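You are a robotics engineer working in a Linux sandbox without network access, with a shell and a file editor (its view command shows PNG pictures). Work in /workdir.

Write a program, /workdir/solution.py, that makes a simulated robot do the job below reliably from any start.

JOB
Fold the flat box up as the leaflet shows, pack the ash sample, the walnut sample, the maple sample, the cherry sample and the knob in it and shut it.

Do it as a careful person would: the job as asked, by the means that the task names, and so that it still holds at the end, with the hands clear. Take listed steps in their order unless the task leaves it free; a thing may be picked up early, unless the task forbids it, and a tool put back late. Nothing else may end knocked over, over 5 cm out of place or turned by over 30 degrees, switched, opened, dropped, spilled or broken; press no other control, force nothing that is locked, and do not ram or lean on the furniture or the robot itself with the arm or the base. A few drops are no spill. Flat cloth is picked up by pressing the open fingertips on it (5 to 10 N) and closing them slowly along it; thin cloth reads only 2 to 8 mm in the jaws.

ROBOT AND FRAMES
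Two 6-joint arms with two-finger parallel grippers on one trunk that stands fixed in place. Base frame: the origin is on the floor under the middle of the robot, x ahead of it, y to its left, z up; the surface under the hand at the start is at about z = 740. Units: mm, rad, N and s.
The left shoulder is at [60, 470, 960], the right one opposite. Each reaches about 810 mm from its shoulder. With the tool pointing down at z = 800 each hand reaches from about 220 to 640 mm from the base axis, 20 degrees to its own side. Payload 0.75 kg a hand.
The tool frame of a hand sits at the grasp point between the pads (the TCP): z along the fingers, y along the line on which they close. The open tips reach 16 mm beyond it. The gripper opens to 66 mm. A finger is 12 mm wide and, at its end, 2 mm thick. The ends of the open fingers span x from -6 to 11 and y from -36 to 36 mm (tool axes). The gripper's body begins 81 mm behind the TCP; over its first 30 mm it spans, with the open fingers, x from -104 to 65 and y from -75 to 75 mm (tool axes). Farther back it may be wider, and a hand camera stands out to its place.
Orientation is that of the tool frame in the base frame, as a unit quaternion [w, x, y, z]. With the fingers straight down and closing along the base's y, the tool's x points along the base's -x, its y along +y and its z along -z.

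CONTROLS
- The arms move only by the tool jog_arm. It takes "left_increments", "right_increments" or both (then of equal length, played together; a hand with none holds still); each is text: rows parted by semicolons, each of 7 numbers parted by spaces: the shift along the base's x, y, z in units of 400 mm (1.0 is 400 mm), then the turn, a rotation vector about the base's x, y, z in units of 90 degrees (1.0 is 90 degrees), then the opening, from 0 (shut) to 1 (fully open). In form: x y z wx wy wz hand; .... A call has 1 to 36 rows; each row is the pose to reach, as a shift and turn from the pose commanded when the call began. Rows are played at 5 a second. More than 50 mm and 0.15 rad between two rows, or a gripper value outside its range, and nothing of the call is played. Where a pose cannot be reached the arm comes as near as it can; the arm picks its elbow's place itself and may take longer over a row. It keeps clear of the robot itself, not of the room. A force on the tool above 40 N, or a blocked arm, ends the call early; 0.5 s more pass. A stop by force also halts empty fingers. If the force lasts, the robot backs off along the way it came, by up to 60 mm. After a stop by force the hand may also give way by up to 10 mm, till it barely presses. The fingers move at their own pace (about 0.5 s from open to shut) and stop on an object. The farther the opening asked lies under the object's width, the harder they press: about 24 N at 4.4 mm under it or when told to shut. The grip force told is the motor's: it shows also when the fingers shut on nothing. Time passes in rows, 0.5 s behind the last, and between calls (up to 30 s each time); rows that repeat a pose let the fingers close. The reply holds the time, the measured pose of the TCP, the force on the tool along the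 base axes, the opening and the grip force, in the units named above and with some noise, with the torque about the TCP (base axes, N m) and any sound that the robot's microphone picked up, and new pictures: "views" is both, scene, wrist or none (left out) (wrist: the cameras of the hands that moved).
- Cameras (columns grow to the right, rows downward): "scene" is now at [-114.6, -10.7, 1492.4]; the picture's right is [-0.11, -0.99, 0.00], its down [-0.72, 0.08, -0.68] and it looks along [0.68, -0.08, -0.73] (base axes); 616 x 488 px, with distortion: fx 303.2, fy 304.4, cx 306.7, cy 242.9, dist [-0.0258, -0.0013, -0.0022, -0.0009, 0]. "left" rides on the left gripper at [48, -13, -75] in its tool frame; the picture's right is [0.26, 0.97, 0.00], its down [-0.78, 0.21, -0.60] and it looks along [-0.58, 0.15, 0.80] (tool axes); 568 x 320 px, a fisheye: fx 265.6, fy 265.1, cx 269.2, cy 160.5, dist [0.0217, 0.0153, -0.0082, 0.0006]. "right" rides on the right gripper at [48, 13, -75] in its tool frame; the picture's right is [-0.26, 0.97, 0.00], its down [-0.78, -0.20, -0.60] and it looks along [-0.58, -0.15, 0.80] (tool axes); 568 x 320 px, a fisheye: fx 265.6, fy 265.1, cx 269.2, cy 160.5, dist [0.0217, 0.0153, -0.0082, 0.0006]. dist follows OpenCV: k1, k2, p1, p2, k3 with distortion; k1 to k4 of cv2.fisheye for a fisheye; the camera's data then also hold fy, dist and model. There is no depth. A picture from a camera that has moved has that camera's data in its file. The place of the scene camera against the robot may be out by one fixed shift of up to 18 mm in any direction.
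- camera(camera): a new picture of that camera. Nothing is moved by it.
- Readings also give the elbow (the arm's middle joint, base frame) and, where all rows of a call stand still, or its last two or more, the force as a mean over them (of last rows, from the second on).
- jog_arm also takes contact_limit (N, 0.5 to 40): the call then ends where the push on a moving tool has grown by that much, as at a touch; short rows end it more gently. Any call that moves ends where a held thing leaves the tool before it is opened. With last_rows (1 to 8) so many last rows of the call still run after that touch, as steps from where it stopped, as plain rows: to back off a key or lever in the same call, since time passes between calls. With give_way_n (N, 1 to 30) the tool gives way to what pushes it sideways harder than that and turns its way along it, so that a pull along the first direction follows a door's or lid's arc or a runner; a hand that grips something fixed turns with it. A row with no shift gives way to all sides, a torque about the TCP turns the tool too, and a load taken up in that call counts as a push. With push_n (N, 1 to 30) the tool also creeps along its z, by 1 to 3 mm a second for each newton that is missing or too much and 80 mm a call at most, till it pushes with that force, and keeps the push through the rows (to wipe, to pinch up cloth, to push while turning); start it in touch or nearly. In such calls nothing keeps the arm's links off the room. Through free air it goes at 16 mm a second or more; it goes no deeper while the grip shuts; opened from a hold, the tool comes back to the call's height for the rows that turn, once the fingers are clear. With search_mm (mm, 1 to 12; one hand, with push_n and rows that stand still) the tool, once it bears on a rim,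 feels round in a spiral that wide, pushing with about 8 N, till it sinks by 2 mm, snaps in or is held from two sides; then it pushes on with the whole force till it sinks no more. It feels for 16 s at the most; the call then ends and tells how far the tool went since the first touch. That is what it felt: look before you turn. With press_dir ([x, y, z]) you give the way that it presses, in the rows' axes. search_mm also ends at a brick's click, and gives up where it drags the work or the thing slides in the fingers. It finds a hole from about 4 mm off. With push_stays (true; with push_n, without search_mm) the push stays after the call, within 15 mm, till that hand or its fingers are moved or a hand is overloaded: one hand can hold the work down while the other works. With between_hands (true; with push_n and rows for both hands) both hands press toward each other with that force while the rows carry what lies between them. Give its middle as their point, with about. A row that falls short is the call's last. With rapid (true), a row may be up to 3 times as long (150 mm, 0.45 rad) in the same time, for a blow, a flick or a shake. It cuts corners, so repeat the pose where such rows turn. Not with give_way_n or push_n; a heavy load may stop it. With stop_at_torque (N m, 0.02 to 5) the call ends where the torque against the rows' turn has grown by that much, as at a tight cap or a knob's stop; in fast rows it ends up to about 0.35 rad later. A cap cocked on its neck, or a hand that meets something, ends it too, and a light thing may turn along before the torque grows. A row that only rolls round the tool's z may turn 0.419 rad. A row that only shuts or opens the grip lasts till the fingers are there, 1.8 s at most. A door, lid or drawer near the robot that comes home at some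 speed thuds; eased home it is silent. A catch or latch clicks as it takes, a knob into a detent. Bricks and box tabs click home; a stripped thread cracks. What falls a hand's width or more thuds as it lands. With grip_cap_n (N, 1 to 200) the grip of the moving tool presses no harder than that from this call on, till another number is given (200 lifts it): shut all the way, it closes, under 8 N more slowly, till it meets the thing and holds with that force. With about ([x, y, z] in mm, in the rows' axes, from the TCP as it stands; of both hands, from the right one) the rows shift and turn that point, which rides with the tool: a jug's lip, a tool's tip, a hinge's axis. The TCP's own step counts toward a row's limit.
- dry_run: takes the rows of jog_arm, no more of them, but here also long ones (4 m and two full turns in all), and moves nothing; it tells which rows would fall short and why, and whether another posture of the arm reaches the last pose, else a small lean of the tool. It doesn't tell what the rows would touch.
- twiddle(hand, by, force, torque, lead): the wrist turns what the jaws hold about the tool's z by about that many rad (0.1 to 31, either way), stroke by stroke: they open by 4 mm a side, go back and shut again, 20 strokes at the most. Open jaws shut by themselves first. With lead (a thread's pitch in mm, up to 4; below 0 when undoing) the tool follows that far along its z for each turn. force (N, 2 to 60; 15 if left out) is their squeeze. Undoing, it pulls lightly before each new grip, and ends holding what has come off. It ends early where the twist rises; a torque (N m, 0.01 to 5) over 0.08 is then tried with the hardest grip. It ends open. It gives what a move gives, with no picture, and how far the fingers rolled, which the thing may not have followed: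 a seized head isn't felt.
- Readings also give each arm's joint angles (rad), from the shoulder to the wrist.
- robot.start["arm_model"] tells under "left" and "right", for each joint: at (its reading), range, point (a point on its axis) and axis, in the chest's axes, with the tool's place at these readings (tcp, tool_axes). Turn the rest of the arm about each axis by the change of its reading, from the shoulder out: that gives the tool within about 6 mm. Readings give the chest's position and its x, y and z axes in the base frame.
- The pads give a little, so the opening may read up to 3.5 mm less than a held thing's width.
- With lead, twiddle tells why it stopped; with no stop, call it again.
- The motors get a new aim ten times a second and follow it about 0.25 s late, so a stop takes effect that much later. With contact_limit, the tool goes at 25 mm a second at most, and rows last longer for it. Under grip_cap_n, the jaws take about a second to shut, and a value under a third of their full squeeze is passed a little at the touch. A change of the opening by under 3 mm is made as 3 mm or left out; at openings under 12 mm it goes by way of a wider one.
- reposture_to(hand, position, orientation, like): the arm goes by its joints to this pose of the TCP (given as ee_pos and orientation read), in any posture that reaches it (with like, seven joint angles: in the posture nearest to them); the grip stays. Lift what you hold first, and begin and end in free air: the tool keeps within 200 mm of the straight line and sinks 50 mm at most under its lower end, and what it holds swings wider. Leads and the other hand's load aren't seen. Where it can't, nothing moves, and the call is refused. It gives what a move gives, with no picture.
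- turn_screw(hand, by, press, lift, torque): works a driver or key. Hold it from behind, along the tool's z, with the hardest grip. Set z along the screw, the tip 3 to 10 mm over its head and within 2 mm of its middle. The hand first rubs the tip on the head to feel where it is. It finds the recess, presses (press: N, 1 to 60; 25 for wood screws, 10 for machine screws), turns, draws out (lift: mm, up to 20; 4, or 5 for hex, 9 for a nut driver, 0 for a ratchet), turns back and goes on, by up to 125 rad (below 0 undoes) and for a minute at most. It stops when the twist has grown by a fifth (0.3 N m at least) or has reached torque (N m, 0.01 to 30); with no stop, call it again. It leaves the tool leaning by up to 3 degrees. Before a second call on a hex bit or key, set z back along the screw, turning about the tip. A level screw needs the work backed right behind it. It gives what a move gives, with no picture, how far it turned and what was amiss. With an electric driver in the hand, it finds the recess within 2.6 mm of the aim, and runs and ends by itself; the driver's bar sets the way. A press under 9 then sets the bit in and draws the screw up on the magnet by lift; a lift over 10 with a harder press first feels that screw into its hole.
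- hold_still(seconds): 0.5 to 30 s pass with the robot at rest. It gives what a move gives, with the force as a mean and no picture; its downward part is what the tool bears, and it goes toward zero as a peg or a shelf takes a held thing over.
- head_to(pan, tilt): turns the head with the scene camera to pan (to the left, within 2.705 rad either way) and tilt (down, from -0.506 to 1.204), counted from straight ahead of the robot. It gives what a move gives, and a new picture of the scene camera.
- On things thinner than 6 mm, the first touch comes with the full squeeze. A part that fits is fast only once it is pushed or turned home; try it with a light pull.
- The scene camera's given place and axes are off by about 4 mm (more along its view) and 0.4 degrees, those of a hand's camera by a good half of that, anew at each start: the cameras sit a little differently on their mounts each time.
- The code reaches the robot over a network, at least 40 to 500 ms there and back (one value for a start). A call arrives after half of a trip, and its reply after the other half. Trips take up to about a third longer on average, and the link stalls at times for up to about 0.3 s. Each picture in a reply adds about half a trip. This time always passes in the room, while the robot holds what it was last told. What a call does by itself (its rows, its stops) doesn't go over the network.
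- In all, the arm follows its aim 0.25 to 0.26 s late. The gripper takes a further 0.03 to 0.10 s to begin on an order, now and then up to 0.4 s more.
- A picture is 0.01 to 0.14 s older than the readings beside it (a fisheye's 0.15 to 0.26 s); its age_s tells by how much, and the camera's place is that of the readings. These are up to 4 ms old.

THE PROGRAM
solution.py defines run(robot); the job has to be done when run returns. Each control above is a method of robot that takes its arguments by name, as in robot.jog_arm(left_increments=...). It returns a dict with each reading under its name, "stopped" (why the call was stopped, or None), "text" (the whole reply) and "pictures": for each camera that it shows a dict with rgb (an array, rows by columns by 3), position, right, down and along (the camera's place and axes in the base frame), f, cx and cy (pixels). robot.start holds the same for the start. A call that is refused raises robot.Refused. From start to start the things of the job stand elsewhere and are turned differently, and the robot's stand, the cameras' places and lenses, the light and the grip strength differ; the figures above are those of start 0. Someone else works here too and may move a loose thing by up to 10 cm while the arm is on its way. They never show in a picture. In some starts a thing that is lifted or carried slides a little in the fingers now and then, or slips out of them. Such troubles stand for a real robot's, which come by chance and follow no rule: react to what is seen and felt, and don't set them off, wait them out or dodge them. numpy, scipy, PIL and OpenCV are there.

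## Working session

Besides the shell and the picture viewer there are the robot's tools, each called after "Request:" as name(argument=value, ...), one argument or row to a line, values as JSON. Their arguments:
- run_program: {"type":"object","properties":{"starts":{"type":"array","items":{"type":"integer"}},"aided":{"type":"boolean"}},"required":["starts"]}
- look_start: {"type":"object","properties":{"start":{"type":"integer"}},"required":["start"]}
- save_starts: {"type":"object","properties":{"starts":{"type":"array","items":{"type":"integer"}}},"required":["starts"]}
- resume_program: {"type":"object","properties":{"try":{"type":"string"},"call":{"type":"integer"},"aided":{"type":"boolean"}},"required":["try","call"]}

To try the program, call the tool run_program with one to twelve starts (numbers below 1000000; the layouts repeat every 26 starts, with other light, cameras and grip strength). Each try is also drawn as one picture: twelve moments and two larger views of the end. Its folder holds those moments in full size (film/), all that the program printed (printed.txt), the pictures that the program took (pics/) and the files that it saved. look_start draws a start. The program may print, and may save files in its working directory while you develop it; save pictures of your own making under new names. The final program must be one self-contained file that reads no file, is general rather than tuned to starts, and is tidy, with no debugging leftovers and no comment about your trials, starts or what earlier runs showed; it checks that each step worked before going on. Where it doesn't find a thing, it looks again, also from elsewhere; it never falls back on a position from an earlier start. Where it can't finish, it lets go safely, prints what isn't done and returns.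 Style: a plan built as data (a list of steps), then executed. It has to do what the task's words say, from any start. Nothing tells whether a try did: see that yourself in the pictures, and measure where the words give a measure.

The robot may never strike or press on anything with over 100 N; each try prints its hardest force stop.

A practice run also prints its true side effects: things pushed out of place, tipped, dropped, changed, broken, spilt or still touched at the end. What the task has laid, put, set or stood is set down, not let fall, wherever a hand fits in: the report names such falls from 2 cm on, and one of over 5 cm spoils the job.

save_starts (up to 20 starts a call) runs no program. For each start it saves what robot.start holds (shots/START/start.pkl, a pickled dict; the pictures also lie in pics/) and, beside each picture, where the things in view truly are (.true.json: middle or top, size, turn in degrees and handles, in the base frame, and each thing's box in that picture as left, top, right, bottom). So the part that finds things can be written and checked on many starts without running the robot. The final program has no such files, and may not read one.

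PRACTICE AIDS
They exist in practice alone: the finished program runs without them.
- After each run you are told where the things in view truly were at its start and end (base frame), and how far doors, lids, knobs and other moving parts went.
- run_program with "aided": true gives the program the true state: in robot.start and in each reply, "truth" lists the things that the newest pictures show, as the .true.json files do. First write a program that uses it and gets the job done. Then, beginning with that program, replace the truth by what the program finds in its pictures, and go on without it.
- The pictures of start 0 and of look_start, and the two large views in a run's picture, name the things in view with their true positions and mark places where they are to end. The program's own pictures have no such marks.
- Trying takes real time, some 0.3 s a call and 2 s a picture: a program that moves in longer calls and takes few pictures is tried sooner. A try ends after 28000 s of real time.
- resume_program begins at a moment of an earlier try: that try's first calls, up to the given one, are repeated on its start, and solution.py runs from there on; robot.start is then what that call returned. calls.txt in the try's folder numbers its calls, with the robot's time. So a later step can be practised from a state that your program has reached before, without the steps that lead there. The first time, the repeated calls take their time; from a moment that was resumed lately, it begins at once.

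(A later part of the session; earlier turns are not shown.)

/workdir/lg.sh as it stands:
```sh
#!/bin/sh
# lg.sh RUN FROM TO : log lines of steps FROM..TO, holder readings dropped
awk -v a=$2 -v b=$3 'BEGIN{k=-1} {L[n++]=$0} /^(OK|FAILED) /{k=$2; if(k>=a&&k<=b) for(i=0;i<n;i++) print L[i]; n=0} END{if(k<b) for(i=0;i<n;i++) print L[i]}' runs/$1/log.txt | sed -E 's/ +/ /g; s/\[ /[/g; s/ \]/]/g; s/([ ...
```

```bash
cd /workdir && ./lg.sh 050_start0 8 9 | head -70; echo ======; ./lg.sh 050_start3 8 10 | head -60
```

```text
 308 l[0.6 171.2 47.7] d[0.6 0.7 1] g66 
 311 l[-0.2 170.7 13.3] d[-0.2 0.2 -0.5] g66 
 312 l[-0.7 170.7 4.7] d[-0.7 0.2 -1] g66 
 313 l[-1.4 164.3 1] d[-1.4 -1.2 -0.7] g66 r[1.5 -34.3 7.4] d[-0 -0.4 0.2] g0 
 314 l[-1.3 164.4 1.5] d[-1.3 0.1 -2.4] g66 r[1.5 -34.4 7.3] d[-0 -0.6 0.1] g0 [414.4 36.4 -0.9]
 315 l[-1.2 164.2 4.6] d[-1.2 0.2 -3.9] g66 r[1.6 -34.5 7.3] d[0.1 -0.7 0.1] g0 fw=2 
 316 l[-1 163.8 11.3] d[-1 0.8 -2.8] g66 r[1.6 -34.5 7.3] d[0.1 -0.7 0.1] g0 wt=3 iw=2 
 317 l[-1.2 162.3 18.7] d[-1.2 1.6 -3.4] g66 r[1.6 -34.5 7.3] d[0.1 -0.7 0.1] g0 wt=7 iw=7 
 318 l[-1.4 159.9 25.9] d[-1.4 2.9 -3.7] g66 r[1.6 -34.6 7.3] d[0.1 -0.8 0.1] g0 wt=11 iw=11 
 319 l[-1.1 153.1 34.9] d[-1.1 0.8 -1.5] g66 r[1.6 -34.6 7.3] d[0.1 -0.8 0.1] g0 fw=-0 wt=21 iw=19 
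 320 l[-1.4 143.2 44.4] d[-1.4 -3.3 1.9] g66 r[1.5 -34.7 7.2] d[0 -0.8 0] g0 iw=34 
 321 l[0.4 171.8 4.2] d[0.4 -1.2 1] g66 r[1.4 -34.9 7.2] d[-0.2 -1.1 -0] g0 wt=6 iw=12 
 lift321 squeeze 7 rest 11 hinge [0 144 0.9] wt=6 iw=12
 322 l[-2.9 160.5 4.1] d[-2.9 -3.6 1] g66 r[1.4 -34.8 7.3] d[-0.1 -1 0.1] g0 
 323 l[-2.6 157.1 13.7] d[-2.6 -3.5 -0.8] g66 r[1.4 -34.9 7.3] d[-0.1 -1.1 0.1] g0 wt=10 iw=18 
 324 l[-5.8 138.9 26.1] d[-5.8 -17.2 3.4] g66 r[1.4 -34.8 7.3] d[-0.1 -1 0.1] g0 fw=5 wt=20 iw=31 
 325 l[-8.1 134.1 29.7] d[-8.1 -16.2 -0.4] g66 r[1.4 -34.7 7.3] d[-0.2 -0.8 0.1] g0 fw=10 
 326 l[-8.6 130.5 34.6] d[-8.6 -12.7 -1.8] g66 r[1.5 -34.7 7.2] d[-0.1 -0.8 0] g0 fw=14 
 327 l[-6.3 115.7 63.9] d[-6.3 -7.1 -3.3] g66 r[1.5 -34.8 7.2] d[-0.1 -0.9 0] g0 fw=33 wt=18 iw=25 
 328 l[-4.2 86.4 88.2] d[-4.2 -5.2 -1.2] g51 r[1.4 -34.9 7.2] d[-0.1 -1 0] g0 fw=62 wt=16 iw=22 
 329 l[-4.2 51.9 89.9] d[-4.2 -3.3 0] g30 r[1.4 -34.9 7.2] d[-0.1 -1 0] g0 fw=91 
 330 l[-4.2 33.1 65.1] d[-4.2 -4 -1.1] g30 r[1.5 -34.9 7.1] d[-0 -1 -0.1] g0 nfe=96 wt=45 iw=33 ffe=98 
 331 l[1.4 145.1 133.3] d[1.4 0.3 -1.4] g30 r[1.4 -34.9 7.1] d[-0.1 -1 -0.1] g0 fw=49 wt=20 iw=15 ffe=91 
 look333 l [413.5 36.8 -0.9] err[-0.5 0.6 0] fit[190 50]/[3 3] fw 47/49 wt 31/20 iw 8/15
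OK 8 raise the front wall call 333 t 679.1 cpu 2 nfe=96 fw=49 wt=20 iw=15
 334 l[-0.2 198.3 123.8] d[-0.2 0.7 -1.5] g66 nfe=91 
 look336 l [413.2 36.4 -0.9] err[-0.9 0.1 0.1] fit[197 0]/[1 0] wt 30/20 iw 7/15
 337 l[1.6 196.9 67] d[1.6 -0.7 1.6] g66 
 339 l[-3.4 71.8 46.9] d[-3.4 -3.1 -0.4] g51 nfe=97 fw=91 wt=54 iw=48 ffe=99 
 340 l[-1.7 76.2 22.7] d[-1.7 -2.3 -1.9] g51 nfe=93 iw=79 ffe=93 
 341 l[-4 80.9 10.9] d[-4 -4.4 -3.1] g51 nfe=89 fw=88 iw=89 ffe=89 
 342 l[-6.2 72.7 4.5] d[-6.2 -0.3 -6.5] g40 wt=49 iw=86 
 STOP 343 stopped in row 4 (left hand): the held thing left the tool; the commanded pose is now the measured one
 344 l[-5.4 76.3 1.5] d[-5.4 -0.7 -7.5] g33 wt=42 iw=105 
 345 l[-5.4 79 1.2] d[-5.4 -2 -5.8] g26 iw=115 fs=87 
 346 l[-5.2 79.5 1.3] d[-5.2 -5.5 -4.7] g24 fw=90 wt=39 iw=120 
 347 l[-6.3 80 1.2] d[-6.3 -7.8 -4.8] g23 wt=36 iw=122 
 348 l[-6.4 80 1.2] d[-6.4 -7.8 -4.8] g23 
 349 l[1.2 69.3 13] d[1.2 -2.7 5] g61 fw=75 wt=29 iw=72 
 350 l[1.3 68.5 82.1] d[1.3 -3.5 4.1] g60 fw=52 [413.1 35.4 -0.4]
roll the inner wall over the ears: the inner wall does not lie against the front wall
 351 l[2.3 67.1 185.2] d[1.5 -3.9 3.1] g66 ns=87 
 352 r[5.4 -66.6 105.2] d[6 -0.2 8.7] g14 
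 353 l[-84.6 292 170.6] d[3.2 -4.9 12.3] g66 
 354 r[-77.9 -369 174.2] d[3.3 2.1 15] g66 
 357 l[-86.1 297.8 160.6] d[1.7 0.8 2.2] g66 
 358 r[-80.2 -372 159.3] d[1 -1 -0] g66 
 look359 [411.6 34.6 -0.3] err[-1.1 -0.5 0.1] fit[192]/[48] fw 46/52 iw 7/71 nfe 95/88
 360 r[-2.1 -33 70.4] d[-2.1 2 -2.6] g0 
 look362 r [412.4 34.2 -0.3] err[-0.2 -0.5 -0] fit[154 51]/[47 3] fw 45/52 iw 7/71 nfe 95/88
 363 r[-2.8 -33.6 18.5] d[-2.8 1.4 -0.7] g0 
 364 r[0 -34.2 12.3] d[0 0.8 1.2] g0 
 365 r[-0 -34.8 7] d[-0 0.2 -0.2] g0 
 366 l[-2.2 195.7 124.1] d[-2.2 -1.9 -1.2] g66 
 look368 l [412 33.8 -0.3] err[-0.5 -0.8 -0.1] fit[182 0]/[19 21] wt 37/29 iw 13/71 nfe 95/88
 369 l[-1.7 195 65.3] d[-1.7 -2.6 0] g66 
 371 l[-0.6 78.9 51.5] d[-0.6 3.9 4.2] g52 wt=38 iw=84 fs=90 [412.9 34 0]
 STOP 372 stopped in row 6 (left hand): the force on the tool passed its limit at 46 N (the readings are from after the stop); the
 372 l[-0.7 79.5 51.5] d[-0.7 1 26.9] g51 wt=43 iw=79 
roll the inner wall over the ears: stopped in row 6 (left hand): the force on the tool passed its limit at 46 N (the readings are 
 373 l[5.7 80.4 153.7] d[6.3 -1.2 2.2] g65 wt=29 iw=71 
 374 r[7.5 -64.6 106.2] d[7.2 1.7 9.6] g14 fw=44 fs=88 [415.8 33.8 0]
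 375 l[-79.1 299.3 167.8] d[4.8 -1.1 9.4] g65 
 376 r[-77.5 -365.3 176] d[6 2.4 16.7] g66 
 379 l[-83 301.9 160.2] d[0.9 1.6 1.9] g65 
 380 r[-81.2 -368.6 161.2] d[2.3 -0.9 2] g66 
FAILED 9 roll the inner wall over the ears call 380 t 787.6 cpu 1 ns=88 nfe=88 fw=44 wt=29 iw=71 fs=88 ffe=89
======
 296 l[-1.3 170.3 46.4] d[-1.3 -0.3 -0.4] g66 
 299 l[-0.1 169.1 14.2] d[-0.1 -1.4 0.4] g66 
 300 l[-0.8 169.2 5.7] d[-0.8 -1.3 -0] g66 
 301 l[-2.3 164.9 2] d[-2.3 -0.7 0.2] g66 r[0.4 -34.3 8.3] d[-1.3 -0.1 1.1] g0 
 302 l[-2.4 165 3.3] d[-2.4 0.1 -1.1] g66 r[0.3 -34.2 8.3] d[-1.3 -0.1 1.1] g0 
 303 l[-2.4 164.9 6.3] d[-2.4 0.3 -2.7] g66 r[0.4 -34.1 8.3] d[-1.3 0 1.1] g0 fw=2 
 304 l[-2.4 164.4 11.8] d[-2.4 0.7 -2.7] g66 r[0.4 -34.1 8.3] d[-1.2 0.1 1.1] g0 wt=3 iw=2 
 305 l[-2.4 163 20.3] d[-2.4 1.8 -2.2] g66 r[0.4 -34.2 8.3] d[-1.2 -0.1 1.1] g0 fw=4 wt=6 iw=6 
 306 l[-2.4 160.9 27.1] d[-2.4 3.3 -2.9] g66 r[0.4 -34.2 8.2] d[-1.2 -0.1 1] g0 wt=10 iw=10 
 307 l[-2 157.1 34.2] d[-2 4.3 -2.7] g66 r[0.5 -34.2 8.2] d[-1.1 -0.1 1] g0 wt=15 iw=14 
 308 l[-2.3 148.5 42.2] d[-2.3 1.5 -0.7] g66 r[0.5 -34 8.2] d[-1.2 0.2 1] g0 fw=-0 wt=33 
 309 l[-2.8 139.4 49.8] d[-2.8 -0.9 1.8] g66 r[0.4 -34 8.2] d[-1.2 0.2 1] g0 wt=45 
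 310 l[1.4 175 5.2] d[1.4 1.4 1.6] g66 r[0.4 -33.9 8.2] d[-1.2 0.3 1] g0 wt=18 iw=-1 
 lift310 squeeze 7 rest 15 hinge [0 144.5 1.3] wt=18
 311 l[-3.5 161.1 5.2] d[-3.5 -2.7 1.7] g66 r[0.6 -34 8.2] d[-1 0.1 1] g0 
 312 l[-3.3 159.4 10.7] d[-3.3 -1.8 -0.4] g66 r[0.6 -34 8.3] d[-1 0.1 1.1] g0 wt=22 iw=2 
 313 l[-3.2 154.7 19.9] d[-3.2 -1.9 0.5] g66 r[0.6 -34 8.3] d[-1 0.1 1.1] g0 wt=29 iw=5 
 314 l[-6.6 138.9 27.6] d[-6.6 -11.9 0.9] g66 r[0.6 -33.9 8.3] d[-1 0.3 1.1] g0 fw=4 wt=42 iw=10 
 315 l[-7.4 135.7 32.1] d[-7.4 -8.1 -0.9] g66 r[0.6 -33.8 8.3] d[-1 0.4 1.1] g0 fw=8 
 316 l[-6 117.7 65.2] d[-6 -5.1 -2] g66 r[0.5 -33.8 8.3] d[-1.2 0.4 1.1] g0 fw=29 wt=38 iw=8 
 317 l[-3.5 91.7 88.7] d[-3.5 0.1 -0.6] g51 r[0.6 -33.7 8.3] d[-1.1 0.5 1.1] g0 fw=56 wt=34 
 318 l[-3.1 53.2 90.8] d[-3.1 -2 0.9] g30 r[0.6 -33.7 8.3] d[-1.1 0.5 1.1] g0 fw=88 wt=33 iw=6 
 319 l[-3.9 34.5 67.2] d[-3.9 -2.6 1] g30 r[0.7 -33.6 8.2] d[-1 0.6 1.1] g0 nfe=94 fw=91 wt=63 iw=12 ffe=93 
 320 l[0.2 147.5 133.5] d[0.2 2.7 -1.2] g30 r[0.5 -33.6 8.3] d[-1.1 0.6 1.2] g0 nfe=90 fw=48 wt=30 iw=1 
 look322 l [411.3 41.3 -0.2] err[-0 0.2 -0.2] fit[200 41]/[6 3] fw 48/48 wt 25/30 iw 8/1
OK 8 raise the front wall call 322 t 649.8 cpu 2 fw=48 wt=30 ffe=93
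 323 l[1.9 199.6 124.9] d[1.9 2 -0.4] g66 ffe=90 
 look325 l [411.3 41 -0.3] err[-0.1 -0.1 -0.2] fit[212 0]/[3 0] wt 25/30 iw 8/1
 326 l[0.5 200.4 66.9] d[0.5 2.8 1.6] g66 
 328 l[-4.9 73.3 44.2] d[-4.9 -1.7 -3.1] g52 nfe=94 ns=89 fw=91 wt=90 iw=12 ffe=93 
 329 l[-3.9 75.5 23.6] d[-3.9 -2.9 -0.9] g49 wt=98 iw=31 
 330 l[-4.2 81.3 12.7] d[-4.2 -3.9 -1.3] g49 nfe=92 iw=46 ffe=92 
 331 l[-7.7 73.5 4.9] d[-7.7 0.5 -6.1] g39 nfe=90 fw=89 ffe=90 
 STOP 332 stopped in row 3 (left hand): the held thing left the tool; the commanded pose is now the measured one
 333 l[-8.1 77.5 3.4] d[-8.1 0.5 -5.6] g33 wt=96 iw=55 
 334 l[-7.6 79.7 3.2] d[-7.6 -1.3 -3.8] g26 iw=63 
 335 l[-7.5 82.2 3.1] d[-7.5 -2.8 -2.9] g20 wt=82 iw=84 
 336 l[-7 87.7 3.4] d[-7 -0 -2.6] g8 wt=71 iw=110 
 337 l[-6.9 87.7 3.4] d[-6.9 -0 -2.6] g8 
 338 l[-1.9 68.6 14.7] d[-1.9 -3.4 6.7] g60 
 339 l[-1.7 68.3 81.8] d[-1.7 -3.7 3.8] g60 
OK 9 roll the inner wall over the ears call 339 t 684.4 cpu 0 ns=90 fw=90 wt=70 iw=109 ffe=90
 340 l[0.1 85.5 79.1] d[0.1 -3.5 5.1] g35 
 look342 l [411.4 40.3 -0.5] err[-0.3 -0.1 0.1] fit[167 27]/[4 0] nfe 95/90
 343 l[-1.4 86.6 27.7] d[-1.4 -2.4 3.7] g35 
 344 l[-1.4 88 15.2] d[-1.4 -1 -0.8] g35 
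 345 l[-2.1 89 14.4] d[-2.1 0 -1.6] g9 fw=90 
 346 l[-2.1 89 14.3] d[0 -0 -0.1] g9 
 347 l[-2.2 89 13.5] d[-0.1 -0 -0.8] g9 wt=76 iw=104 
 >> 348 heard: click, click
 348 l[-2.4 89.1 12.9] d[-0.2 0.1 -0.6] g9 wt=80 iw=100 
 349 l[-2.5 90.8 12.4] d[-0.1 1.7 -0.5] g35 
 350 l[-3.1 91.1 78.9] d[-0.6 2 -4] g35 
 351 l[1.6 89.3 85.4] d[1.6 3.3 -3.6] g66 
 look353 l [411.4 40.7 -0.3] err[-0.3 -0 0] fit[166 92]/[5 2] wt 72/80 iw 108/99 nfe 95/90
 354 l[2.8 87.1 71.3] d[2.8 1.1 5.3] g66 
 355 l[-0.5 86.4 58.8] d[-0.5 0.4 0.8] g66 
 356 l[-0.2 85.4 53.6] d[-0.2 -0.6 -0.4] g66 wt=88 iw=91 
 357 l[-2 85.7 90.4] d[-1.8 0.3 -3.6] g66 
OK 10 lock the tabs call 357 t 713.5 cpu 0 wt=88 iw=91
```

```bash
cd /workdir && for s in 14 18 8; do echo == $s; ./lg.sh 050_start$s 8 8 | tail -22; done; ls runs/050_start0 runs/050_start0/pics | head -30
```

```text
== 14
 366 l[-0.2 165 3.1] d[-0.2 0 -1.7] g66 r[2.1 -36.6 8.7] d[-0 -1.7 1.5] g0 
 367 l[0.1 164.6 5.3] d[0.1 -0 -4.2] g66 r[2 -36.6 8.7] d[-0 -1.7 1.5] g0 
 368 l[0.1 164.5 11.2] d[0.1 0.8 -3.8] g66 r[2 -36.7 8.6] d[-0.1 -1.8 1.5] g0 fw=3 wt=2 
 369 l[0.1 163.3 19.5] d[0.1 2 -3.5] g66 r[2.1 -36.7 8.6] d[-0 -1.8 1.5] g0 wt=6 iw=6 
 370 l[0.4 160.5 27.3] d[0.4 2.8 -3.2] g66 r[2.1 -36.7 8.6] d[-0 -1.8 1.5] g0 wt=11 iw=11 
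 371 l[0.2 154.7 35.1] d[0.2 1.9 -2.2] g66 r[2.2 -36.7 8.6] d[0.1 -1.8 1.5] g0 fw=-0 wt=18 iw=20 
 372 l[0.2 147.3 43.4] d[0.2 0.2 0] g66 r[2.2 -36.7 8.6] d[0.1 -1.8 1.5] g0 iw=32 
 373 l[-0.4 135.9 51] d[-0.4 -4.5 2.5] g66 r[2.2 -36.8 8.6] d[0.1 -1.8 1.4] g0 iw=48 
 374 l[1.2 170.9 4.6] d[1.2 -2.8 0.6] g66 r[2 -36.8 8.5] d[-0.1 -1.8 1.3] g0 wt=5 iw=16 
 lift374 squeeze 7 rest 18 hinge [0 144.6 1.8] wt=5 iw=16
 375 l[-3 159 5.4] d[-3 -4.3 0] g66 r[2.1 -36.8 8.6] d[-0 -1.9 1.5] g0 
 376 l[-2.6 157.1 10.5] d[-2.6 -4.1 -0.5] g66 r[2.1 -36.8 8.6] d[-0 -1.9 1.5] g0 iw=23 
 377 l[-5.3 138.3 20.1] d[-5.3 -18.5 0.8] g66 r[2 -36.7 8.6] d[-0.1 -1.8 1.4] g0 fw=2 wt=15 iw=40 
 378 l[-6.1 133.1 26] d[-6.1 -17.8 -0.6] g66 r[2 -36.7 8.6] d[-0.1 -1.8 1.4] g0 fw=6 
 379 l[-6.8 130.6 29.9] d[-6.8 -13.2 -3] g66 r[2 -36.7 8.6] d[-0.1 -1.8 1.4] g0 fw=10 
 380 l[-4.3 115.2 63.6] d[-4.3 -7.6 -3.6] g66 r[2.1 -36.7 8.5] d[-0 -1.7 1.3] g0 fw=29 iw=37 
 381 l[-3.3 87.1 88.3] d[-3.3 -4.5 -1] g51 r[2.1 -36.7 8.5] d[-0 -1.7 1.3] g0 fw=57 iw=34 
 382 l[-2.7 50.8 89.3] d[-2.7 -4.4 -0.6] g30 r[2.2 -36.7 8.5] d[0.1 -1.7 1.3] g0 fw=88 wt=13 
 383 l[-2.7 34.6 64] d[-2.7 -2.5 -2.2] g30 r[2.1 -36.7 8.5] d[0.1 -1.7 1.3] g0 fw=91 wt=25 iw=61 
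 384 l[1.2 143.8 133.4] d[1.2 -1.1 -1.3] g30 r[2.1 -36.7 8.5] d[-0 -1.8 1.3] g0 fw=49 wt=10 iw=29 
 look386 l [412.2 41 -0.5] err[-0.7 0 0.2] fit[201 71]/[2 5] fw 45/49 wt 33/10 iw 9/29
OK 8 raise the front wall call 386 t 781.8 cpu 2 fw=49 wt=10 iw=29
== 18
 351 l[-0.9 164.4 1.5] d[-0.9 -1.2 -0.2] g66 r[2.1 -37 5.3] d[1.2 -1.8 -1.9] g0 
 352 l[-0.9 164.7 2.2] d[-0.9 0.3 -2] g66 r[2 -37 5.3] d[1.1 -1.8 -1.9] g0 
 353 l[-0.9 164.5 4.7] d[-0.9 0.4 -4.1] g66 r[2 -37.2 5.3] d[1.1 -2 -1.9] g0 fw=2 
 354 l[-0.8 163.8 10.9] d[-0.8 0.6 -3.4] g66 r[2 -37.2 5.3] d[1.1 -2 -1.9] g0 wt=2 iw=2 
 355 l[-0.9 162.3 19.3] d[-0.9 1.5 -3] g66 r[2 -37.3 5.3] d[1.1 -2.1 -1.9] g0 wt=7 iw=7 
 356 l[-0.9 159.6 27.2] d[-0.9 2.4 -2.6] g66 r[2 -37.3 5.3] d[1.1 -2.1 -1.9] g0 wt=12 iw=11 
 357 l[-1 151.3 37.7] d[-1 -1.1 0.9] g66 r[2 -37.3 5.3] d[1.1 -2.1 -1.9] g0 fw=-0 wt=21 iw=22 
 358 l[-1.2 141.6 46.2] d[-1.2 -5 3.5] g66 r[2.1 -37.2 5.2] d[1.2 -2 -2] g0 iw=37 
 359 l[-1.2 170.1 3.3] d[-1.2 -3 -0.1] g66 r[2 -37.1 5.1] d[1.1 -1.9 -2.1] g0 wt=5 iw=11 
 lift359 squeeze 7 rest 13 hinge [0 144.1 1.2] wt=5 iw=11
 360 l[-2.4 161.1 3.2] d[-2.4 -2.8 -0.1] g66 r[2.1 -37.3 5.2] d[1.2 -2.1 -2] g0 
 361 l[-2.5 157.4 13.4] d[-2.5 -3.3 -0] g66 r[2.2 -37.3 5.2] d[1.3 -2.1 -2] g0 wt=8 iw=20 
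 362 l[-4.3 142.1 25.5] d[-4.3 -14.2 3.8] g66 r[2.1 -37.2 5.3] d[1.2 -2 -1.9] g0 wt=19 iw=35 
 363 l[-6.3 134.2 30.2] d[-6.3 -16.2 1.2] g66 r[2.1 -37.2 5.3] d[1.2 -2 -1.9] g0 fw=5 iw=37 
 364 l[-6.5 130.9 35.4] d[-6.5 -12.5 0.1] g66 r[2.1 -37.1 5.3] d[1.2 -1.9 -1.9] g0 fw=9 
 365 l[-6.4 113.7 64.4] d[-6.4 -9.1 -2.8] g66 r[2.1 -37.1 5.3] d[1.2 -1.9 -1.9] g0 fw=33 wt=17 iw=29 
 366 l[-4.1 84.8 88.7] d[-4.1 -6.8 -0.7] g51 r[2.1 -37.1 5.2] d[1.2 -1.9 -2] g0 fw=61 iw=27 
 367 l[-4.8 48.3 90.3] d[-4.8 -6.9 0.4] g30 r[2.1 -37.1 5.2] d[1.2 -1.9 -2] g0 fw=90 wt=15 
 368 l[-4.6 31.9 66.2] d[-4.6 -5.2 -0] g30 r[2.1 -37.1 5.2] d[1.2 -1.9 -2] g0 nfe=92 wt=36 iw=43 
 369 l[0.8 143.2 135.1] d[0.8 -1.6 0.3] g30 r[2.1 -37.1 5.2] d[1.2 -1.9 -2] g0 fw=49 wt=15 iw=20 
 look371 l [413.3 40 -0.9] err[0.6 -0.5 -0.1] fit[222 48]/[3 2] fw 45/49 wt 31/15 iw 10/20
OK 8 raise the front wall call 371 t 699.2 cpu 2 nfe=92 fw=49 wt=15 iw=20
== 8
 411 l[0.6 168.5 14.3] d[0.6 3.3 -1.3] g66 
 412 l[2.2 164.1 9.3] d[2.2 -1.1 1.7] g66 
 413 l[-1.9 159.4 4.3] d[-1.9 -0.8 0.8] g66 r[-2.8 -33 5.7] d[-1.4 1.6 -1.5] g0 
 414 l[-2.3 158.2 6.8] d[-2.3 -1.2 0.4] g66 r[-2.8 -33.3 5.8] d[-1.4 1.3 -1.4] g0 iw=19 
 415 l[-2.2 155.5 12.2] d[-2.2 -3.6 1.2] g66 r[-2.8 -33.3 5.8] d[-1.4 1.3 -1.4] g0 wt=8 iw=23 
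 416 l[-2.2 151.1 18.6] d[-2.2 -7.1 2] g66 r[-2.8 -33.3 5.7] d[-1.4 1.3 -1.4] g0 wt=11 iw=29 
 417 l[-1.4 171.8 4.8] d[-1.4 3.7 -0.8] g66 r[-2.9 -33.5 5.8] d[-1.4 1.1 -1.3] g0 wt=6 iw=15 
 418 l[-0.3 166.9 15.2] d[-0.3 1.8 -0.4] g66 
 419 l[2.4 163.3 10.5] d[2.4 -1.8 2.8] g66 
 420 l[-1.8 159.4 4.5] d[-1.8 -0.7 0.9] g66 r[-3.1 -31.2 5.8] d[-1.6 3.4 -1.4] g0 
 421 l[-1.6 157.4 8.2] d[-1.6 -2 1.9] g66 r[-3 -31.4 5.7] d[-1.6 3.2 -1.4] g0 iw=21 
 422 l[-1.5 153 15.4] d[-1.5 -6 4.5] g66 r[-3 -31.3 5.7] d[-1.6 3.3 -1.4] g0 wt=8 iw=28 
 423 l[-2.5 170.8 3.2] d[-2.5 2.7 -2.3] g66 r[-3.7 -32.7 5.9] d[-2.2 1.9 -1.3] g0 wt=6 fs=86 iw=15 
 lift423 squeeze 10 rest 0 hinge [0 139 3.3] wt=6 fs=86 iw=15
raise the front wall: the edge of the card slips off the finger
 424 l[-4 176.2 99.5] d[-1.9 3.1 -3.6] g66 [411.6 36 0.5]
 425 r[-2.6 -68.1 93.3] d[1.3 -4.2 -1.9] g14 [409.1 34 0.7]
 426 l[-84.6 290.6 162.4] d[-0.9 0.3 0.3] g66 
 427 r[-87.3 -371.7 164.3] d[2.2 -2.3 3] g66 
 430 l[-83.8 291.2 159.5] d[-0.1 0.9 -2.6] g66 
 431 r[-86.8 -371.2 162.6] d[2.7 -1.9 1.3] g66 
FAILED 8 raise the front wall call 431 t 766.5 cpu 3 
runs/050_start0:
calls.txt
film
film.png
log.txt
pics
printed.txt
solution.py
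state0.pkl
state1.pkl
state2.pkl
state3.pkl
state4.pkl
state5.pkl
state6.pkl
state7.pkl
state8.pkl

runs/050_start0/pics:
000_left.json
000_left.png
000_right.json
000_right.png
000_scene.json
000_scene.png
003_scene.json
003_scene.png
004_scene.json
004_scene.png
008_right.json
```

```bash
cd /workdir && ./lg.sh 050_start8 8 8 | sed -E 's/ r\[.*g0//' | head -64; echo; ./lg.sh 050_start8 4 4 | sed -E 's/ l\[[^g]*g[0-9]+//' | sed -n 12,70p
```

```text
 352 l[1 173.6 45] d[1 3.1 -1.8] g66 
 look354 l [412.9 41.2 -0] err[1.4 0.6 -0.2] fit[237 33]/[1 2] nfe 95/90
 355 l[1.6 173.4 12.3] d[1.6 2.8 -1.4] g66 
 356 l[-0.1 170.5 7.3] d[-0.1 -0 1.6] g66 
 357 l[-1.3 165.1 3.8] d[-1.3 -0.4 2] g66 
 358 l[-1.5 164.8 4] d[-1.5 -0.4 -1.3] g66 
 359 l[-1.9 164.7 5] d[-1.9 -0.2 -4.9] g66 
 360 l[-1.6 164.2 11.7] d[-1.6 0.2 -3.7] g66 fw=3 wt=2 
 361 l[-1.6 163.1 19.2] d[-1.6 1.6 -4.2] g66 wt=6 iw=6 
 362 l[-1.7 158.6 29.6] d[-1.7 0.8 -1.3] g66 fw=1 wt=14 iw=14 
 363 l[-1.7 151.8 39] d[-1.7 -1.2 1.2] g66 wt=18 iw=25 
 364 l[-2.1 140.9 48.8] d[-2.1 -6.3 4.9] g66 iw=42 
 365 l[-1.4 163.5 6.5] d[-1.4 -10.3 2] g66 wt=-0 iw=0 
 lift365 squeeze 7 rest 14 hinge [0 144.8 2.3] 
 366 l[-11.5 138.9 8.3] d[-11.5 -25.5 3.9] g66 
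 367 l[-14.1 131.5 15.2] d[-14.1 -29.9 1.8] g66 wt=3 iw=9 
 368 l[-14.4 126.6 23.3] d[-14.4 -30.4 1.7] g66 
 369 l[-15.7 121.6 29] d[-15.7 -29.5 -0] g66 
 370 l[-12.4 121.9 35] d[-12.4 -22.2 -0.3] g66 
 371 l[-7.6 108 69] d[-7.6 -14.8 1.8] g66 
 372 l[-9.5 79.5 90.3] d[-9.5 -12.1 0.9] g50 
 373 l[-9.1 42 92.3] d[-9.1 -13.2 2.4] g30 
 374 l[-7.4 32.4 61.4] d[-7.4 -4.7 -4.9] g30 
 375 l[-2.1 142.1 134.2] d[-2.1 -2.7 -0.5] g30 
 look377 l [412.9 39.8 0] err[1.4 -0.6 -0.1] fit[238 35]/[3 4] fw 3/-0 wt 3/3 nfe 95/90
raise the front wall: the front wall stands at 3 degrees
 378 l[-3.6 145.1 232.4] d[-1.8 -0.9 -1.8] g44 
 379 r[2 -66.7 92.3] d[2.8 -1.9 -2.4] g14 [412.4 37.5 0.3]
 380 l[-86.3 287.3 165.1] d[-0.2 -2.9 3] g66 
 381 r[-86.7 -371.1 165.8] d[1.5 -1.6 4.5] g66 
 384 l[-84.6 292.2 163.3] d[1.4 1.9 1.2] g66 
 385 r[-83.8 -370.3 163.2] d[4.4 -0.8 1.8] g66 
 look386 [410.3 40.8 0.4] err[-0.1 0.7 -0] fit[290]/[0] nfe 95/90
 387 
 look389 r [410.7 40.6 0.5] err[0.2 0.6 0.1] fit[251 57]/[0 4] nfe 95/90
 390 
 391 
 392 
 393 l[-2.5 162 44.8] d[-2.5 -8.5 -2] g66 
 look395 l [412.2 40.2 0.3] err[1.5 0.3 0] fit[211 32]/[3 10] nfe 95/90
 396 l[4.2 170 17.2] d[4.2 -0.6 3.4] g66 
 397 l[2.3 172.5 7.1] d[2.3 1.9 1.4] g66 
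 398 l[-1.9 165 4.5] d[-1.9 -0.5 2.8] g66 
 399 l[-2.8 164.2 4.5] d[-2.8 -0.8 -0.9] g66 
 400 l[-3.3 163 8.7] d[-3.3 -1.7 -1.3] g66 iw=14 
 401 l[-3.4 160.6 14.7] d[-3.4 -3.2 -0.8] g66 wt=6 iw=19 
 402 l[-3.5 155.6 24.1] d[-3.5 -5.7 0.5] g66 wt=10 iw=27 
 403 l[-5.2 176.9 3.4] d[-5.2 3.2 -1.2] g66 wt=6 iw=15 
 404 l[-6 172.2 8.2] d[-6 1.5 -6.4] g66 
 405 l[-1.3 169.1 8.9] d[-1.3 -1.6 2.3] g66 
 406 l[-3.8 159.5 5.6] d[-3.8 -6.2 3] g66 iw=17 
 407 l[-3.7 158.7 6.9] d[-3.7 -0.8 0.6] g66 iw=19 
 408 l[-3.6 155.1 13.3] d[-3.6 -4.1 2.3] g66 wt=8 iw=25 
 409 l[-3.4 149.2 21.2] d[-3.4 -9.1 4.7] g66 wt=11 iw=33 
 410 l[2.1 174.6 4.7] d[2.1 6.4 -0.9] g66 wt=6 iw=15 
 411 l[0.6 168.5 14.3] d[0.6 3.3 -1.3] g66 
 412 l[2.2 164.1 9.3] d[2.2 -1.1 1.7] g66 
 413 l[-1.9 159.4 4.3] d[-1.9 -0.8 0.8] g66 
 414 l[-2.3 158.2 6.8] d[-2.3 -1.2 0.4] g66 iw=19 
 415 l[-2.2 155.5 12.2] d[-2.2 -3.6 1.2] g66 wt=8 iw=23 
 416 l[-2.2 151.1 18.6] d[-2.2 -7.1 2] g66 wt=11 iw=29 
 417 l[-1.4 171.8 4.8] d[-1.4 3.7 -0.8] g66 wt=6 iw=15 
 418 l[-0.3 166.9 15.2] d[-0.3 1.8 -0.4] g66 
 419 l[2.4 163.3 10.5] d[2.4 -1.8 2.8] g66 

 look229 l [378.6 -72.5 -4.1] err[0.9 0.4 -0.2] fit[213 90]/[2 5] nbe 95/90
 230 
 231 
 232 
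 233 r[109.4 5.2 43.4] d[-5.1 0.6 -4.6] g66 
 236 r[111.8 7.2 16] d[-2.7 2.6 0.9] g66 
 237 r[110.8 3.5 3.9] d[-3.7 -1.1 -3.1] g66 
 238 r[108.3 10.5 4.6] d[-1.2 5.8 1.5] g66 [378.2 -74.2 -4.3]
 239 r[108.2 10.1 6.4] d[-0.1 5.4 0.3] g66 fs=2 
 240 r[107.9 10.1 9.8] d[-0.2 5.5 -0.7] g66 fs=6 
 241 r[106.7 9.5 13.9] d[-0.5 4.8 -1.8] g66 fs=10 
 242 r[105 8.3 19.2] d[0.1 3.7 -4] g66 fs=17 
 243 r[102.2 7.5 26.3] d[0.7 2.8 -4] g66 fs=25 [376.6 -74.4 -5.3]
 244 r[65.2 24.8 27.3] d[-31.8 20.2 -9.6] g66 fs=6 
 245 r[123.3 2.2 6.6] d[6.3 -2.4 1.1] g66 
 lift245 squeeze 7 rest 7 hinge [91 5 1.9] fs=6 ns=89
 246 r[106.1 12 6.6] d[-2.7 7.4 1.2] g66 fs=9 
 247 r[102.9 12 18.9] d[-2.1 7.3 -0.7] g66 fs=23 
 248 r[97.9 11.5 27.7] d[-2.8 6.9 0.2] g66 fs=34 
 249 r[92.6 11.6 34.3] d[-2.5 6.9 -0.2] g66 fs=44 
 250 r[85.6 11.5 40.5] d[-3 7 -0.1] g66 fs=55 
 251 r[89.3 1.9 44.2] d[6.1 -2.5 -1.6] g63 fs=52 
 252 r[73.7 10.1 47.8] d[-4.5 5.7 -2.4] g49 fs=26 
 253 r[73.6 7.4 51] d[0.5 3 -1] g39 
 254 r[64.4 8.6 49.5] d[-1.3 4 -1.1] g29 
 255 r[57.3 5.3 45] d[2.7 0.7 -1.4] g29 
 256 r[47.9 5.1 37.7] d[3 0.6 -1.9] g29 
 257 r[41 6.2 29] d[3.6 1.7 -1.3] g29 
 258 r[37.6 5.5 24] d[3.2 0.9 -0.8] g29 
 bent258 157 torque 113 F[-0.8 0 -1.9] fs=26
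 259 r[87.5 3.2 104.2] d[4.5 -1.2 -1.9] g61 
 look262 lr [375.2 -71.8 -5.7] err[1 -0.3 -0.1] fit[241 42 44]/[3 0 21] fs 30/26 ffe -31/0 fbe -3/0
fold the far side: the far side stands at 30 degrees
 263 r[99.5 -14 199.3] d[5.9 -1.2 -1.4] g65 
 264 [374.6 -73 -5.4]
 265 
 266 r[-16.9 -260.6 167.1] d[7.6 1 5.8] g65 
 269 
 270 r[-24.2 -264.9 162.3] d[0.3 -3.2 0.9] g65 
 look271 [372.8 -69.9 -5.5] err[-0 0.4 -0.1] fit[223]/[5] ffe -30/0
 272 
 look274 l [372.6 -69.8 -5.5] err[-0.2 0.5 -0.1] fit[199 84]/[3 6] ffe -30/0
 275 
 276 
 277 
 278 r[112 8.2 75] d[-6.9 3.6 -6.7] g65 
 look280 r [373.3 -69.6 -5.6] err[0.3 -0.1 -0.1] fit[206 53]/[3 18] ffe -30/0
 281 r[116.5 7.9 22.5] d[-2.5 3.2 -1.3] g65 
 282 r[117.5 3.9 13.5] d[-1.4 -0.7 -2.3] g65 
 283 r[99.9 10.5 14.6] d[-4.7 5.8 2] g66 fs=32 
 284 r[96.7 10.6 19.2] d[-4.5 6 0.7] g66 fs=39 
 285 r[90.4 10.6 26.1] d[-5.2 5.9 0.6] g66 fs=49 
 286 r[84.2 10.5 30.6] d[-4.8 5.9 -1.1] g66 fs=58 
 287 r[85.2 3.9 33.6] d[1.5 -0.6 -3.2] g63 fs=60 
 288 r[80.8 3.4 39.9] d[2.1 -1 -1.4] g50 fs=75 
 289 r[76.4 4 42.4] d[2.9 -0.4 -0.7] g40 fs=85 
 290 r[71.3 4 42.5] d[2.9 -0.6 0.5] g31 fs=98 
 291 r[63.1 3.7 40.4] d[3.8 -0.8 1.7] g31 fs=112 
 292 r[51.7 3.6 33.3] d[0.2 -0.9 0.2] g31 fs=132 
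```

```bash
cd /workdir && grep -hE "^   (lift|bent)" runs/050_start*/log.txt runs/04[6-9]_start*/log.txt 2>/dev/null | sed -E 's/ +/ /g' | cut -c1-110 | head -70
```

```text
 lift180 squeeze 7 rest 12 hinge [-91.9 5. 2.2] ns=12
 bent194 157 torque 329 F[ 3.9 0. -9.7] ns=156 nfe=-62 nbe=-61
 lift238 squeeze 7 rest 11 hinge [91.3 5. 2.1] ns=87 fs=10
 bent253 162 torque 318 F[ -5.7 0. -14.1] fbe=-72 fs=160 ffe=-72
 lift321 squeeze 7 rest 11 hinge [ 0. 144. 0.9] wt=6 iw=12
 lift231 squeeze 7 rest 10 hinge [-92.3 5. 3.1] ns=12
 bent245 159 torque 336 F[ 4. 0. -9.8] ns=158 nbe=-69 nfe=-69
 lift290 squeeze 7 rest 8 hinge [91.8 5. 2.8] ns=88 fs=8
 bent305 158 torque 374 F[ -6.1 0. -15.2] fs=158 fbe=-64 ffe=-64
 lift374 squeeze 7 rest 18 hinge [ 0. 144.6 1.8] wt=5 iw=16
 lift217 squeeze 7 rest 12 hinge [-90.5 5. 1.2] ns=12
 bent232 160 torque 282 F[ 4.3 0. -10.7] ns=157 nbe=-65 nfe=-65
 lift276 squeeze 7 rest 11 hinge [91.7 5. 1.2] ns=90 fs=11
 bent291 161 torque 329 F[ -5.8 0. -14.3] fs=158 fbe=-65 ffe=-65
 lift359 squeeze 7 rest 13 hinge [ 0. 144.1 1.2] wt=5 iw=11
 lift167 squeeze 7 rest 13 hinge [-91.4 5. 2.5] ns=13
 bent182 158 torque 259 F[ 4.9 0. -12.2] nfe=-66 ns=157 nbe=-66
 lift226 squeeze 7 rest 11 hinge [91.1 5. 2.8] nfe=-24 ns=90 fs=11
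 bent241 161 torque 380 F[ -6.2 0. -15.3] ffe=-74 fs=160 fbe=-74
 lift310 squeeze 7 rest 15 hinge [ 0. 144.5 1.3] wt=18
 lift387 squeeze 7 rest 13 hinge [ 87.1 -215. 2.4] fs=90 fw=12
 bent400 172 torque 163 F[-0.6 0. -4. ] fw=171
 lift427 squeeze 7 rest 15 hinge [ -87.6 -215. 2.4] nw=2
 bent441 171 torque 69 F[ 0.5 0. -3.3] nw=170
 lift468 squeeze 7 rest 15 hinge [ 0. -317.2 2.1] flap=14
 bent481 162 torque 110 F[ 0. 1.1 -2.9] flap=163
 lift185 squeeze 7 rest 12 hinge [-91.5 5. 1.6] ns=12
 bent200 160 torque 202 F[ 4. 0. -9.9] ns=157 nfe=-66 nbe=-66
 lift245 squeeze 7 rest 7 hinge [91. 5. 1.9] fs=6 ns=89
 bent258 157 torque 113 F[-0.8 0. -1.9] fs=26
 bent297 163 torque 398 F[ -8.2 0. -20.2] fs=160 ffe=-74 fbe=-74
 lift365 squeeze 7 rest 14 hinge [ 0. 144.8 2.3] 
 lift423 squeeze 10 rest 0 hinge [ 0. 139. 3.3] wt=6 fs=86 iw=15
 lift381 squeeze 7 rest 14 hinge [ 0. 145. 1.] fbe=91 nfe=95 nbe=90 fs=85 ns=78 ffe=93
 lift383 squeeze 7 rest 15 hinge [ 0. 145.1 1.1] fbe=91 nfe=95 nbe=90 fs=85 ns=78 ffe=93 wt=18
```

```bash
cd /workdir && ./lg.sh 050_start12 1 1 | grep -n "" | sed -n 52,100p; ./lg.sh 050_start12 1 1 | grep -vE "^ [0-9]" | head -30
```

```text
52: 118 l[-6.4 9.9 8] d[-8 11.5 -14.8] g24 
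53: 119 l[-9.3 0.5 7.9] d[-10.9 2.1 -14.9] g24 
54: 120 l[-6.4 0.9 9.9] d[-8 2.5 -13] g24 
55: 121 l[-5.7 1.1 10.9] d[-7.3 2.7 -11.9] g24 
56: 122 l[-3.7 2.5 92.4] d[2 1.4 -0.4] g24 
57: 123 l[-20 574.9 169.3] d[3.6 -2.2 5.2] g66 
58: 126 l[-15.6 13.2 61.2] d[-3 1.1 -8.8] g66 
59: sight127 maple sample [581.6 -33.9 -0.4] before[2.5 2.9 0 0 0] after[4.1 -1 -0.4 0 0] fit[55]/[0]
60: 128 l[-0.1 0.6 32] d[-0.1 0.6 -2.7] g24 
61: 129 l[0 -1.4 28.5] d[0 -1.4 1.8] g24 
62: 130 l[1.3 -0.6 25.3] d[1.3 -0.6 2.6] g24 
63: 131 l[-7.6 12.7 7.4] d[-8.9 13.4 -15.3] g24 
64: 132 l[-6.1 8.8 10.2] d[-7.4 9.5 -12.5] g24 
65: 133 l[-2 0.9 16.2] d[-3.3 1.6 -6.4] g24 
66: 134 l[-3.3 0 15.7] d[-4.5 0.6 -7] g24 
67: 135 l[-3.4 -0.3 15.8] d[-4.7 0.3 -6.9] g24 
68: 136 l[-3.8 1.4 92.8] d[-0.4 1.8 0.1] g24 
69: 137 l[-21.2 578.5 168.7] d[2.2 1.3 4.6] g66 
70: 140 l[-17.3 13 59] d[-4.8 0.9 -11] g66 
71: sight141 maple sample [581.6 -34.8 -0.4] before[2.5 2.9 0 0 0] after[4.2 -1.9 -0.4 0 0] fit[57]/[0]
72: 142 l[-1.3 -1.6 32.2] d[-1.3 -1.6 -2.5] g24 
73: 143 l[-0.1 -4 32.8] d[-0.1 -4 6.1] g24 
74: 144 l[-0.6 -1.4 25.2] d[-0.6 -1.4 2.6] g24 
75: 145 l[-7.8 12.7 7.5] d[-7.2 14 -15.2] g24 
76: 146 l[-7.9 11 8.3] d[-7.3 12.3 -14.4] g24 
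77: 147 l[-8.5 0.6 12.3] d[-7.9 2 -10.4] g24 
78: 148 l[-6.7 -0 13.8] d[-6 1.3 -8.8] g24 
79: 149 l[-4.9 -0.1 16] d[-4.3 1.2 -6.7] g24 
80: 150 l[-5.9 6 90.4] d[-1 6.1 -2.3] g24 
81: 151 l[-23.1 580.5 165.9] d[0.9 3.2 1.8] g66 
82: 154 l[-13.1 12.1 62.1] d[-0.5 0.1 -8] g66 
83: sight155 maple sample [581.1 -35.1 -0.5] before[2.5 3.9 0 0 0] after[3.6 -1.2 -0.5 0 0] fit[53]/[0]
84: 156 l[-0.4 1.8 31.4] d[-0.4 1.8 -3.3] g24 
85: 157 l[0.5 -0.4 28.4] d[0.5 -0.4 1.7] g24 
86: 158 l[1.4 -0.4 25.1] d[1.4 -0.4 2.4] g24 
87: 159 l[-7.5 13.7 7.7] d[-8.9 14.1 -15] g24 
88: 160 l[-5 9.8 11.7] d[-6.4 10.2 -11] g24 
89: 161 l[-0.4 -1.3 18.1] d[-1.8 -0.9 -4.6] g24 
90: 162 l[-4.3 -3.1 91.5] d[-3.9 -1.7 -1.2] g24 
91: 163 l[-22.7 578.1 167.4] d[0.9 1 3.3] g66 
92: 166 l[-17.4 12 61.2] d[-4.8 -0 -8.8] g66 
93: sight167 maple sample [581.1 -36.2 -0.4] before[2.5 4.9 0 0 0] after[3.6 -1.3 -0.4 0 0] fit[54]/[0]
94: 168 l[-0.2 -0.3 33.5] d[-0.2 -0.3 -1.2] g24 
95: 169 l[-0.2 -0 26.3] d[-0.2 -0 -0.4] g24 
96: 170 l[1.7 -0.6 25.3] d[1.7 -0.6 2.6] g24 
97: 171 l[-7 12.2 7.8] d[-8.8 12.8 -14.9] g24 
98: 172 l[-5.8 12 9.8] d[-7.5 12.6 -12.8] g24 
99: 173 l[-2.1 -0.4 18.4] d[-3.8 0.2 -4.3] g24 
100: 174 l[1.4 -0.9 20.9] d[-0.3 -0.3 -1.8] g24 
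 sight85 walnut sample [498 64.4 6.3] before[1.5 2.9 8 0 0] after[3.5 1.3 -0.7 0 0] fit[64]/[0]
 sight113 maple sample [581.4 -33.2 -0.5] before[2.5 -1.1 0 0 0] after[4 -1.3 -0.5 0 0] fit[54]/[0]
 sight127 maple sample [581.6 -33.9 -0.4] before[2.5 2.9 0 0 0] after[4.1 -1 -0.4 0 0] fit[55]/[0]
 sight141 maple sample [581.6 -34.8 -0.4] before[2.5 2.9 0 0 0] after[4.2 -1.9 -0.4 0 0] fit[57]/[0]
 sight155 maple sample [581.1 -35.1 -0.5] before[2.5 3.9 0 0 0] after[3.6 -1.2 -0.5 0 0] fit[53]/[0]
 sight167 maple sample [581.1 -36.2 -0.4] before[2.5 4.9 0 0 0] after[3.6 -1.3 -0.4 0 0] fit[54]/[0]
 sight180 maple sample [581.6 -36.7 -0.4] before[2.5 -1.1 0 0 0] after[4.2 -1.8 -0.4 0 0] fit[53]/[0]
 sight194 maple sample [581.5 -37.2 -0.1] before[2.5 -0.1 0 0 0] after[4.1 -1.3 -0.1 0 0] fit[52]/[0]
clear a place to fold: the table is not clear
 sight214 maple sample [581.6 -37.7 -0.1] before[2.5 -0.1 0 0 0] after[4.1 -1.8 -0.1 0 0] fit[49]/[0]
 sight228 maple sample [583.2 -37.6 0.2] before[2.5 -0.1 0 0 0] after[5.8 -1.7 0.2 0 0] fit[51]/[0]
 sight241 maple sample [581.6 -38.2 0.1] before[2.5 0.9 0 0 0] after[4.2 -1.3 0.1 0 0] fit[54]/[0]
 sight255 maple sample [589 -39 -15] before[3.5 0.9 -1 0 0] after[12.5 -2.1 -16 0 0] fit[241]/[0]
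clear a place to fold: the maple sample has moved
FAILED 1 clear a place to fold call 263 t 536.1 cpu 25 
```

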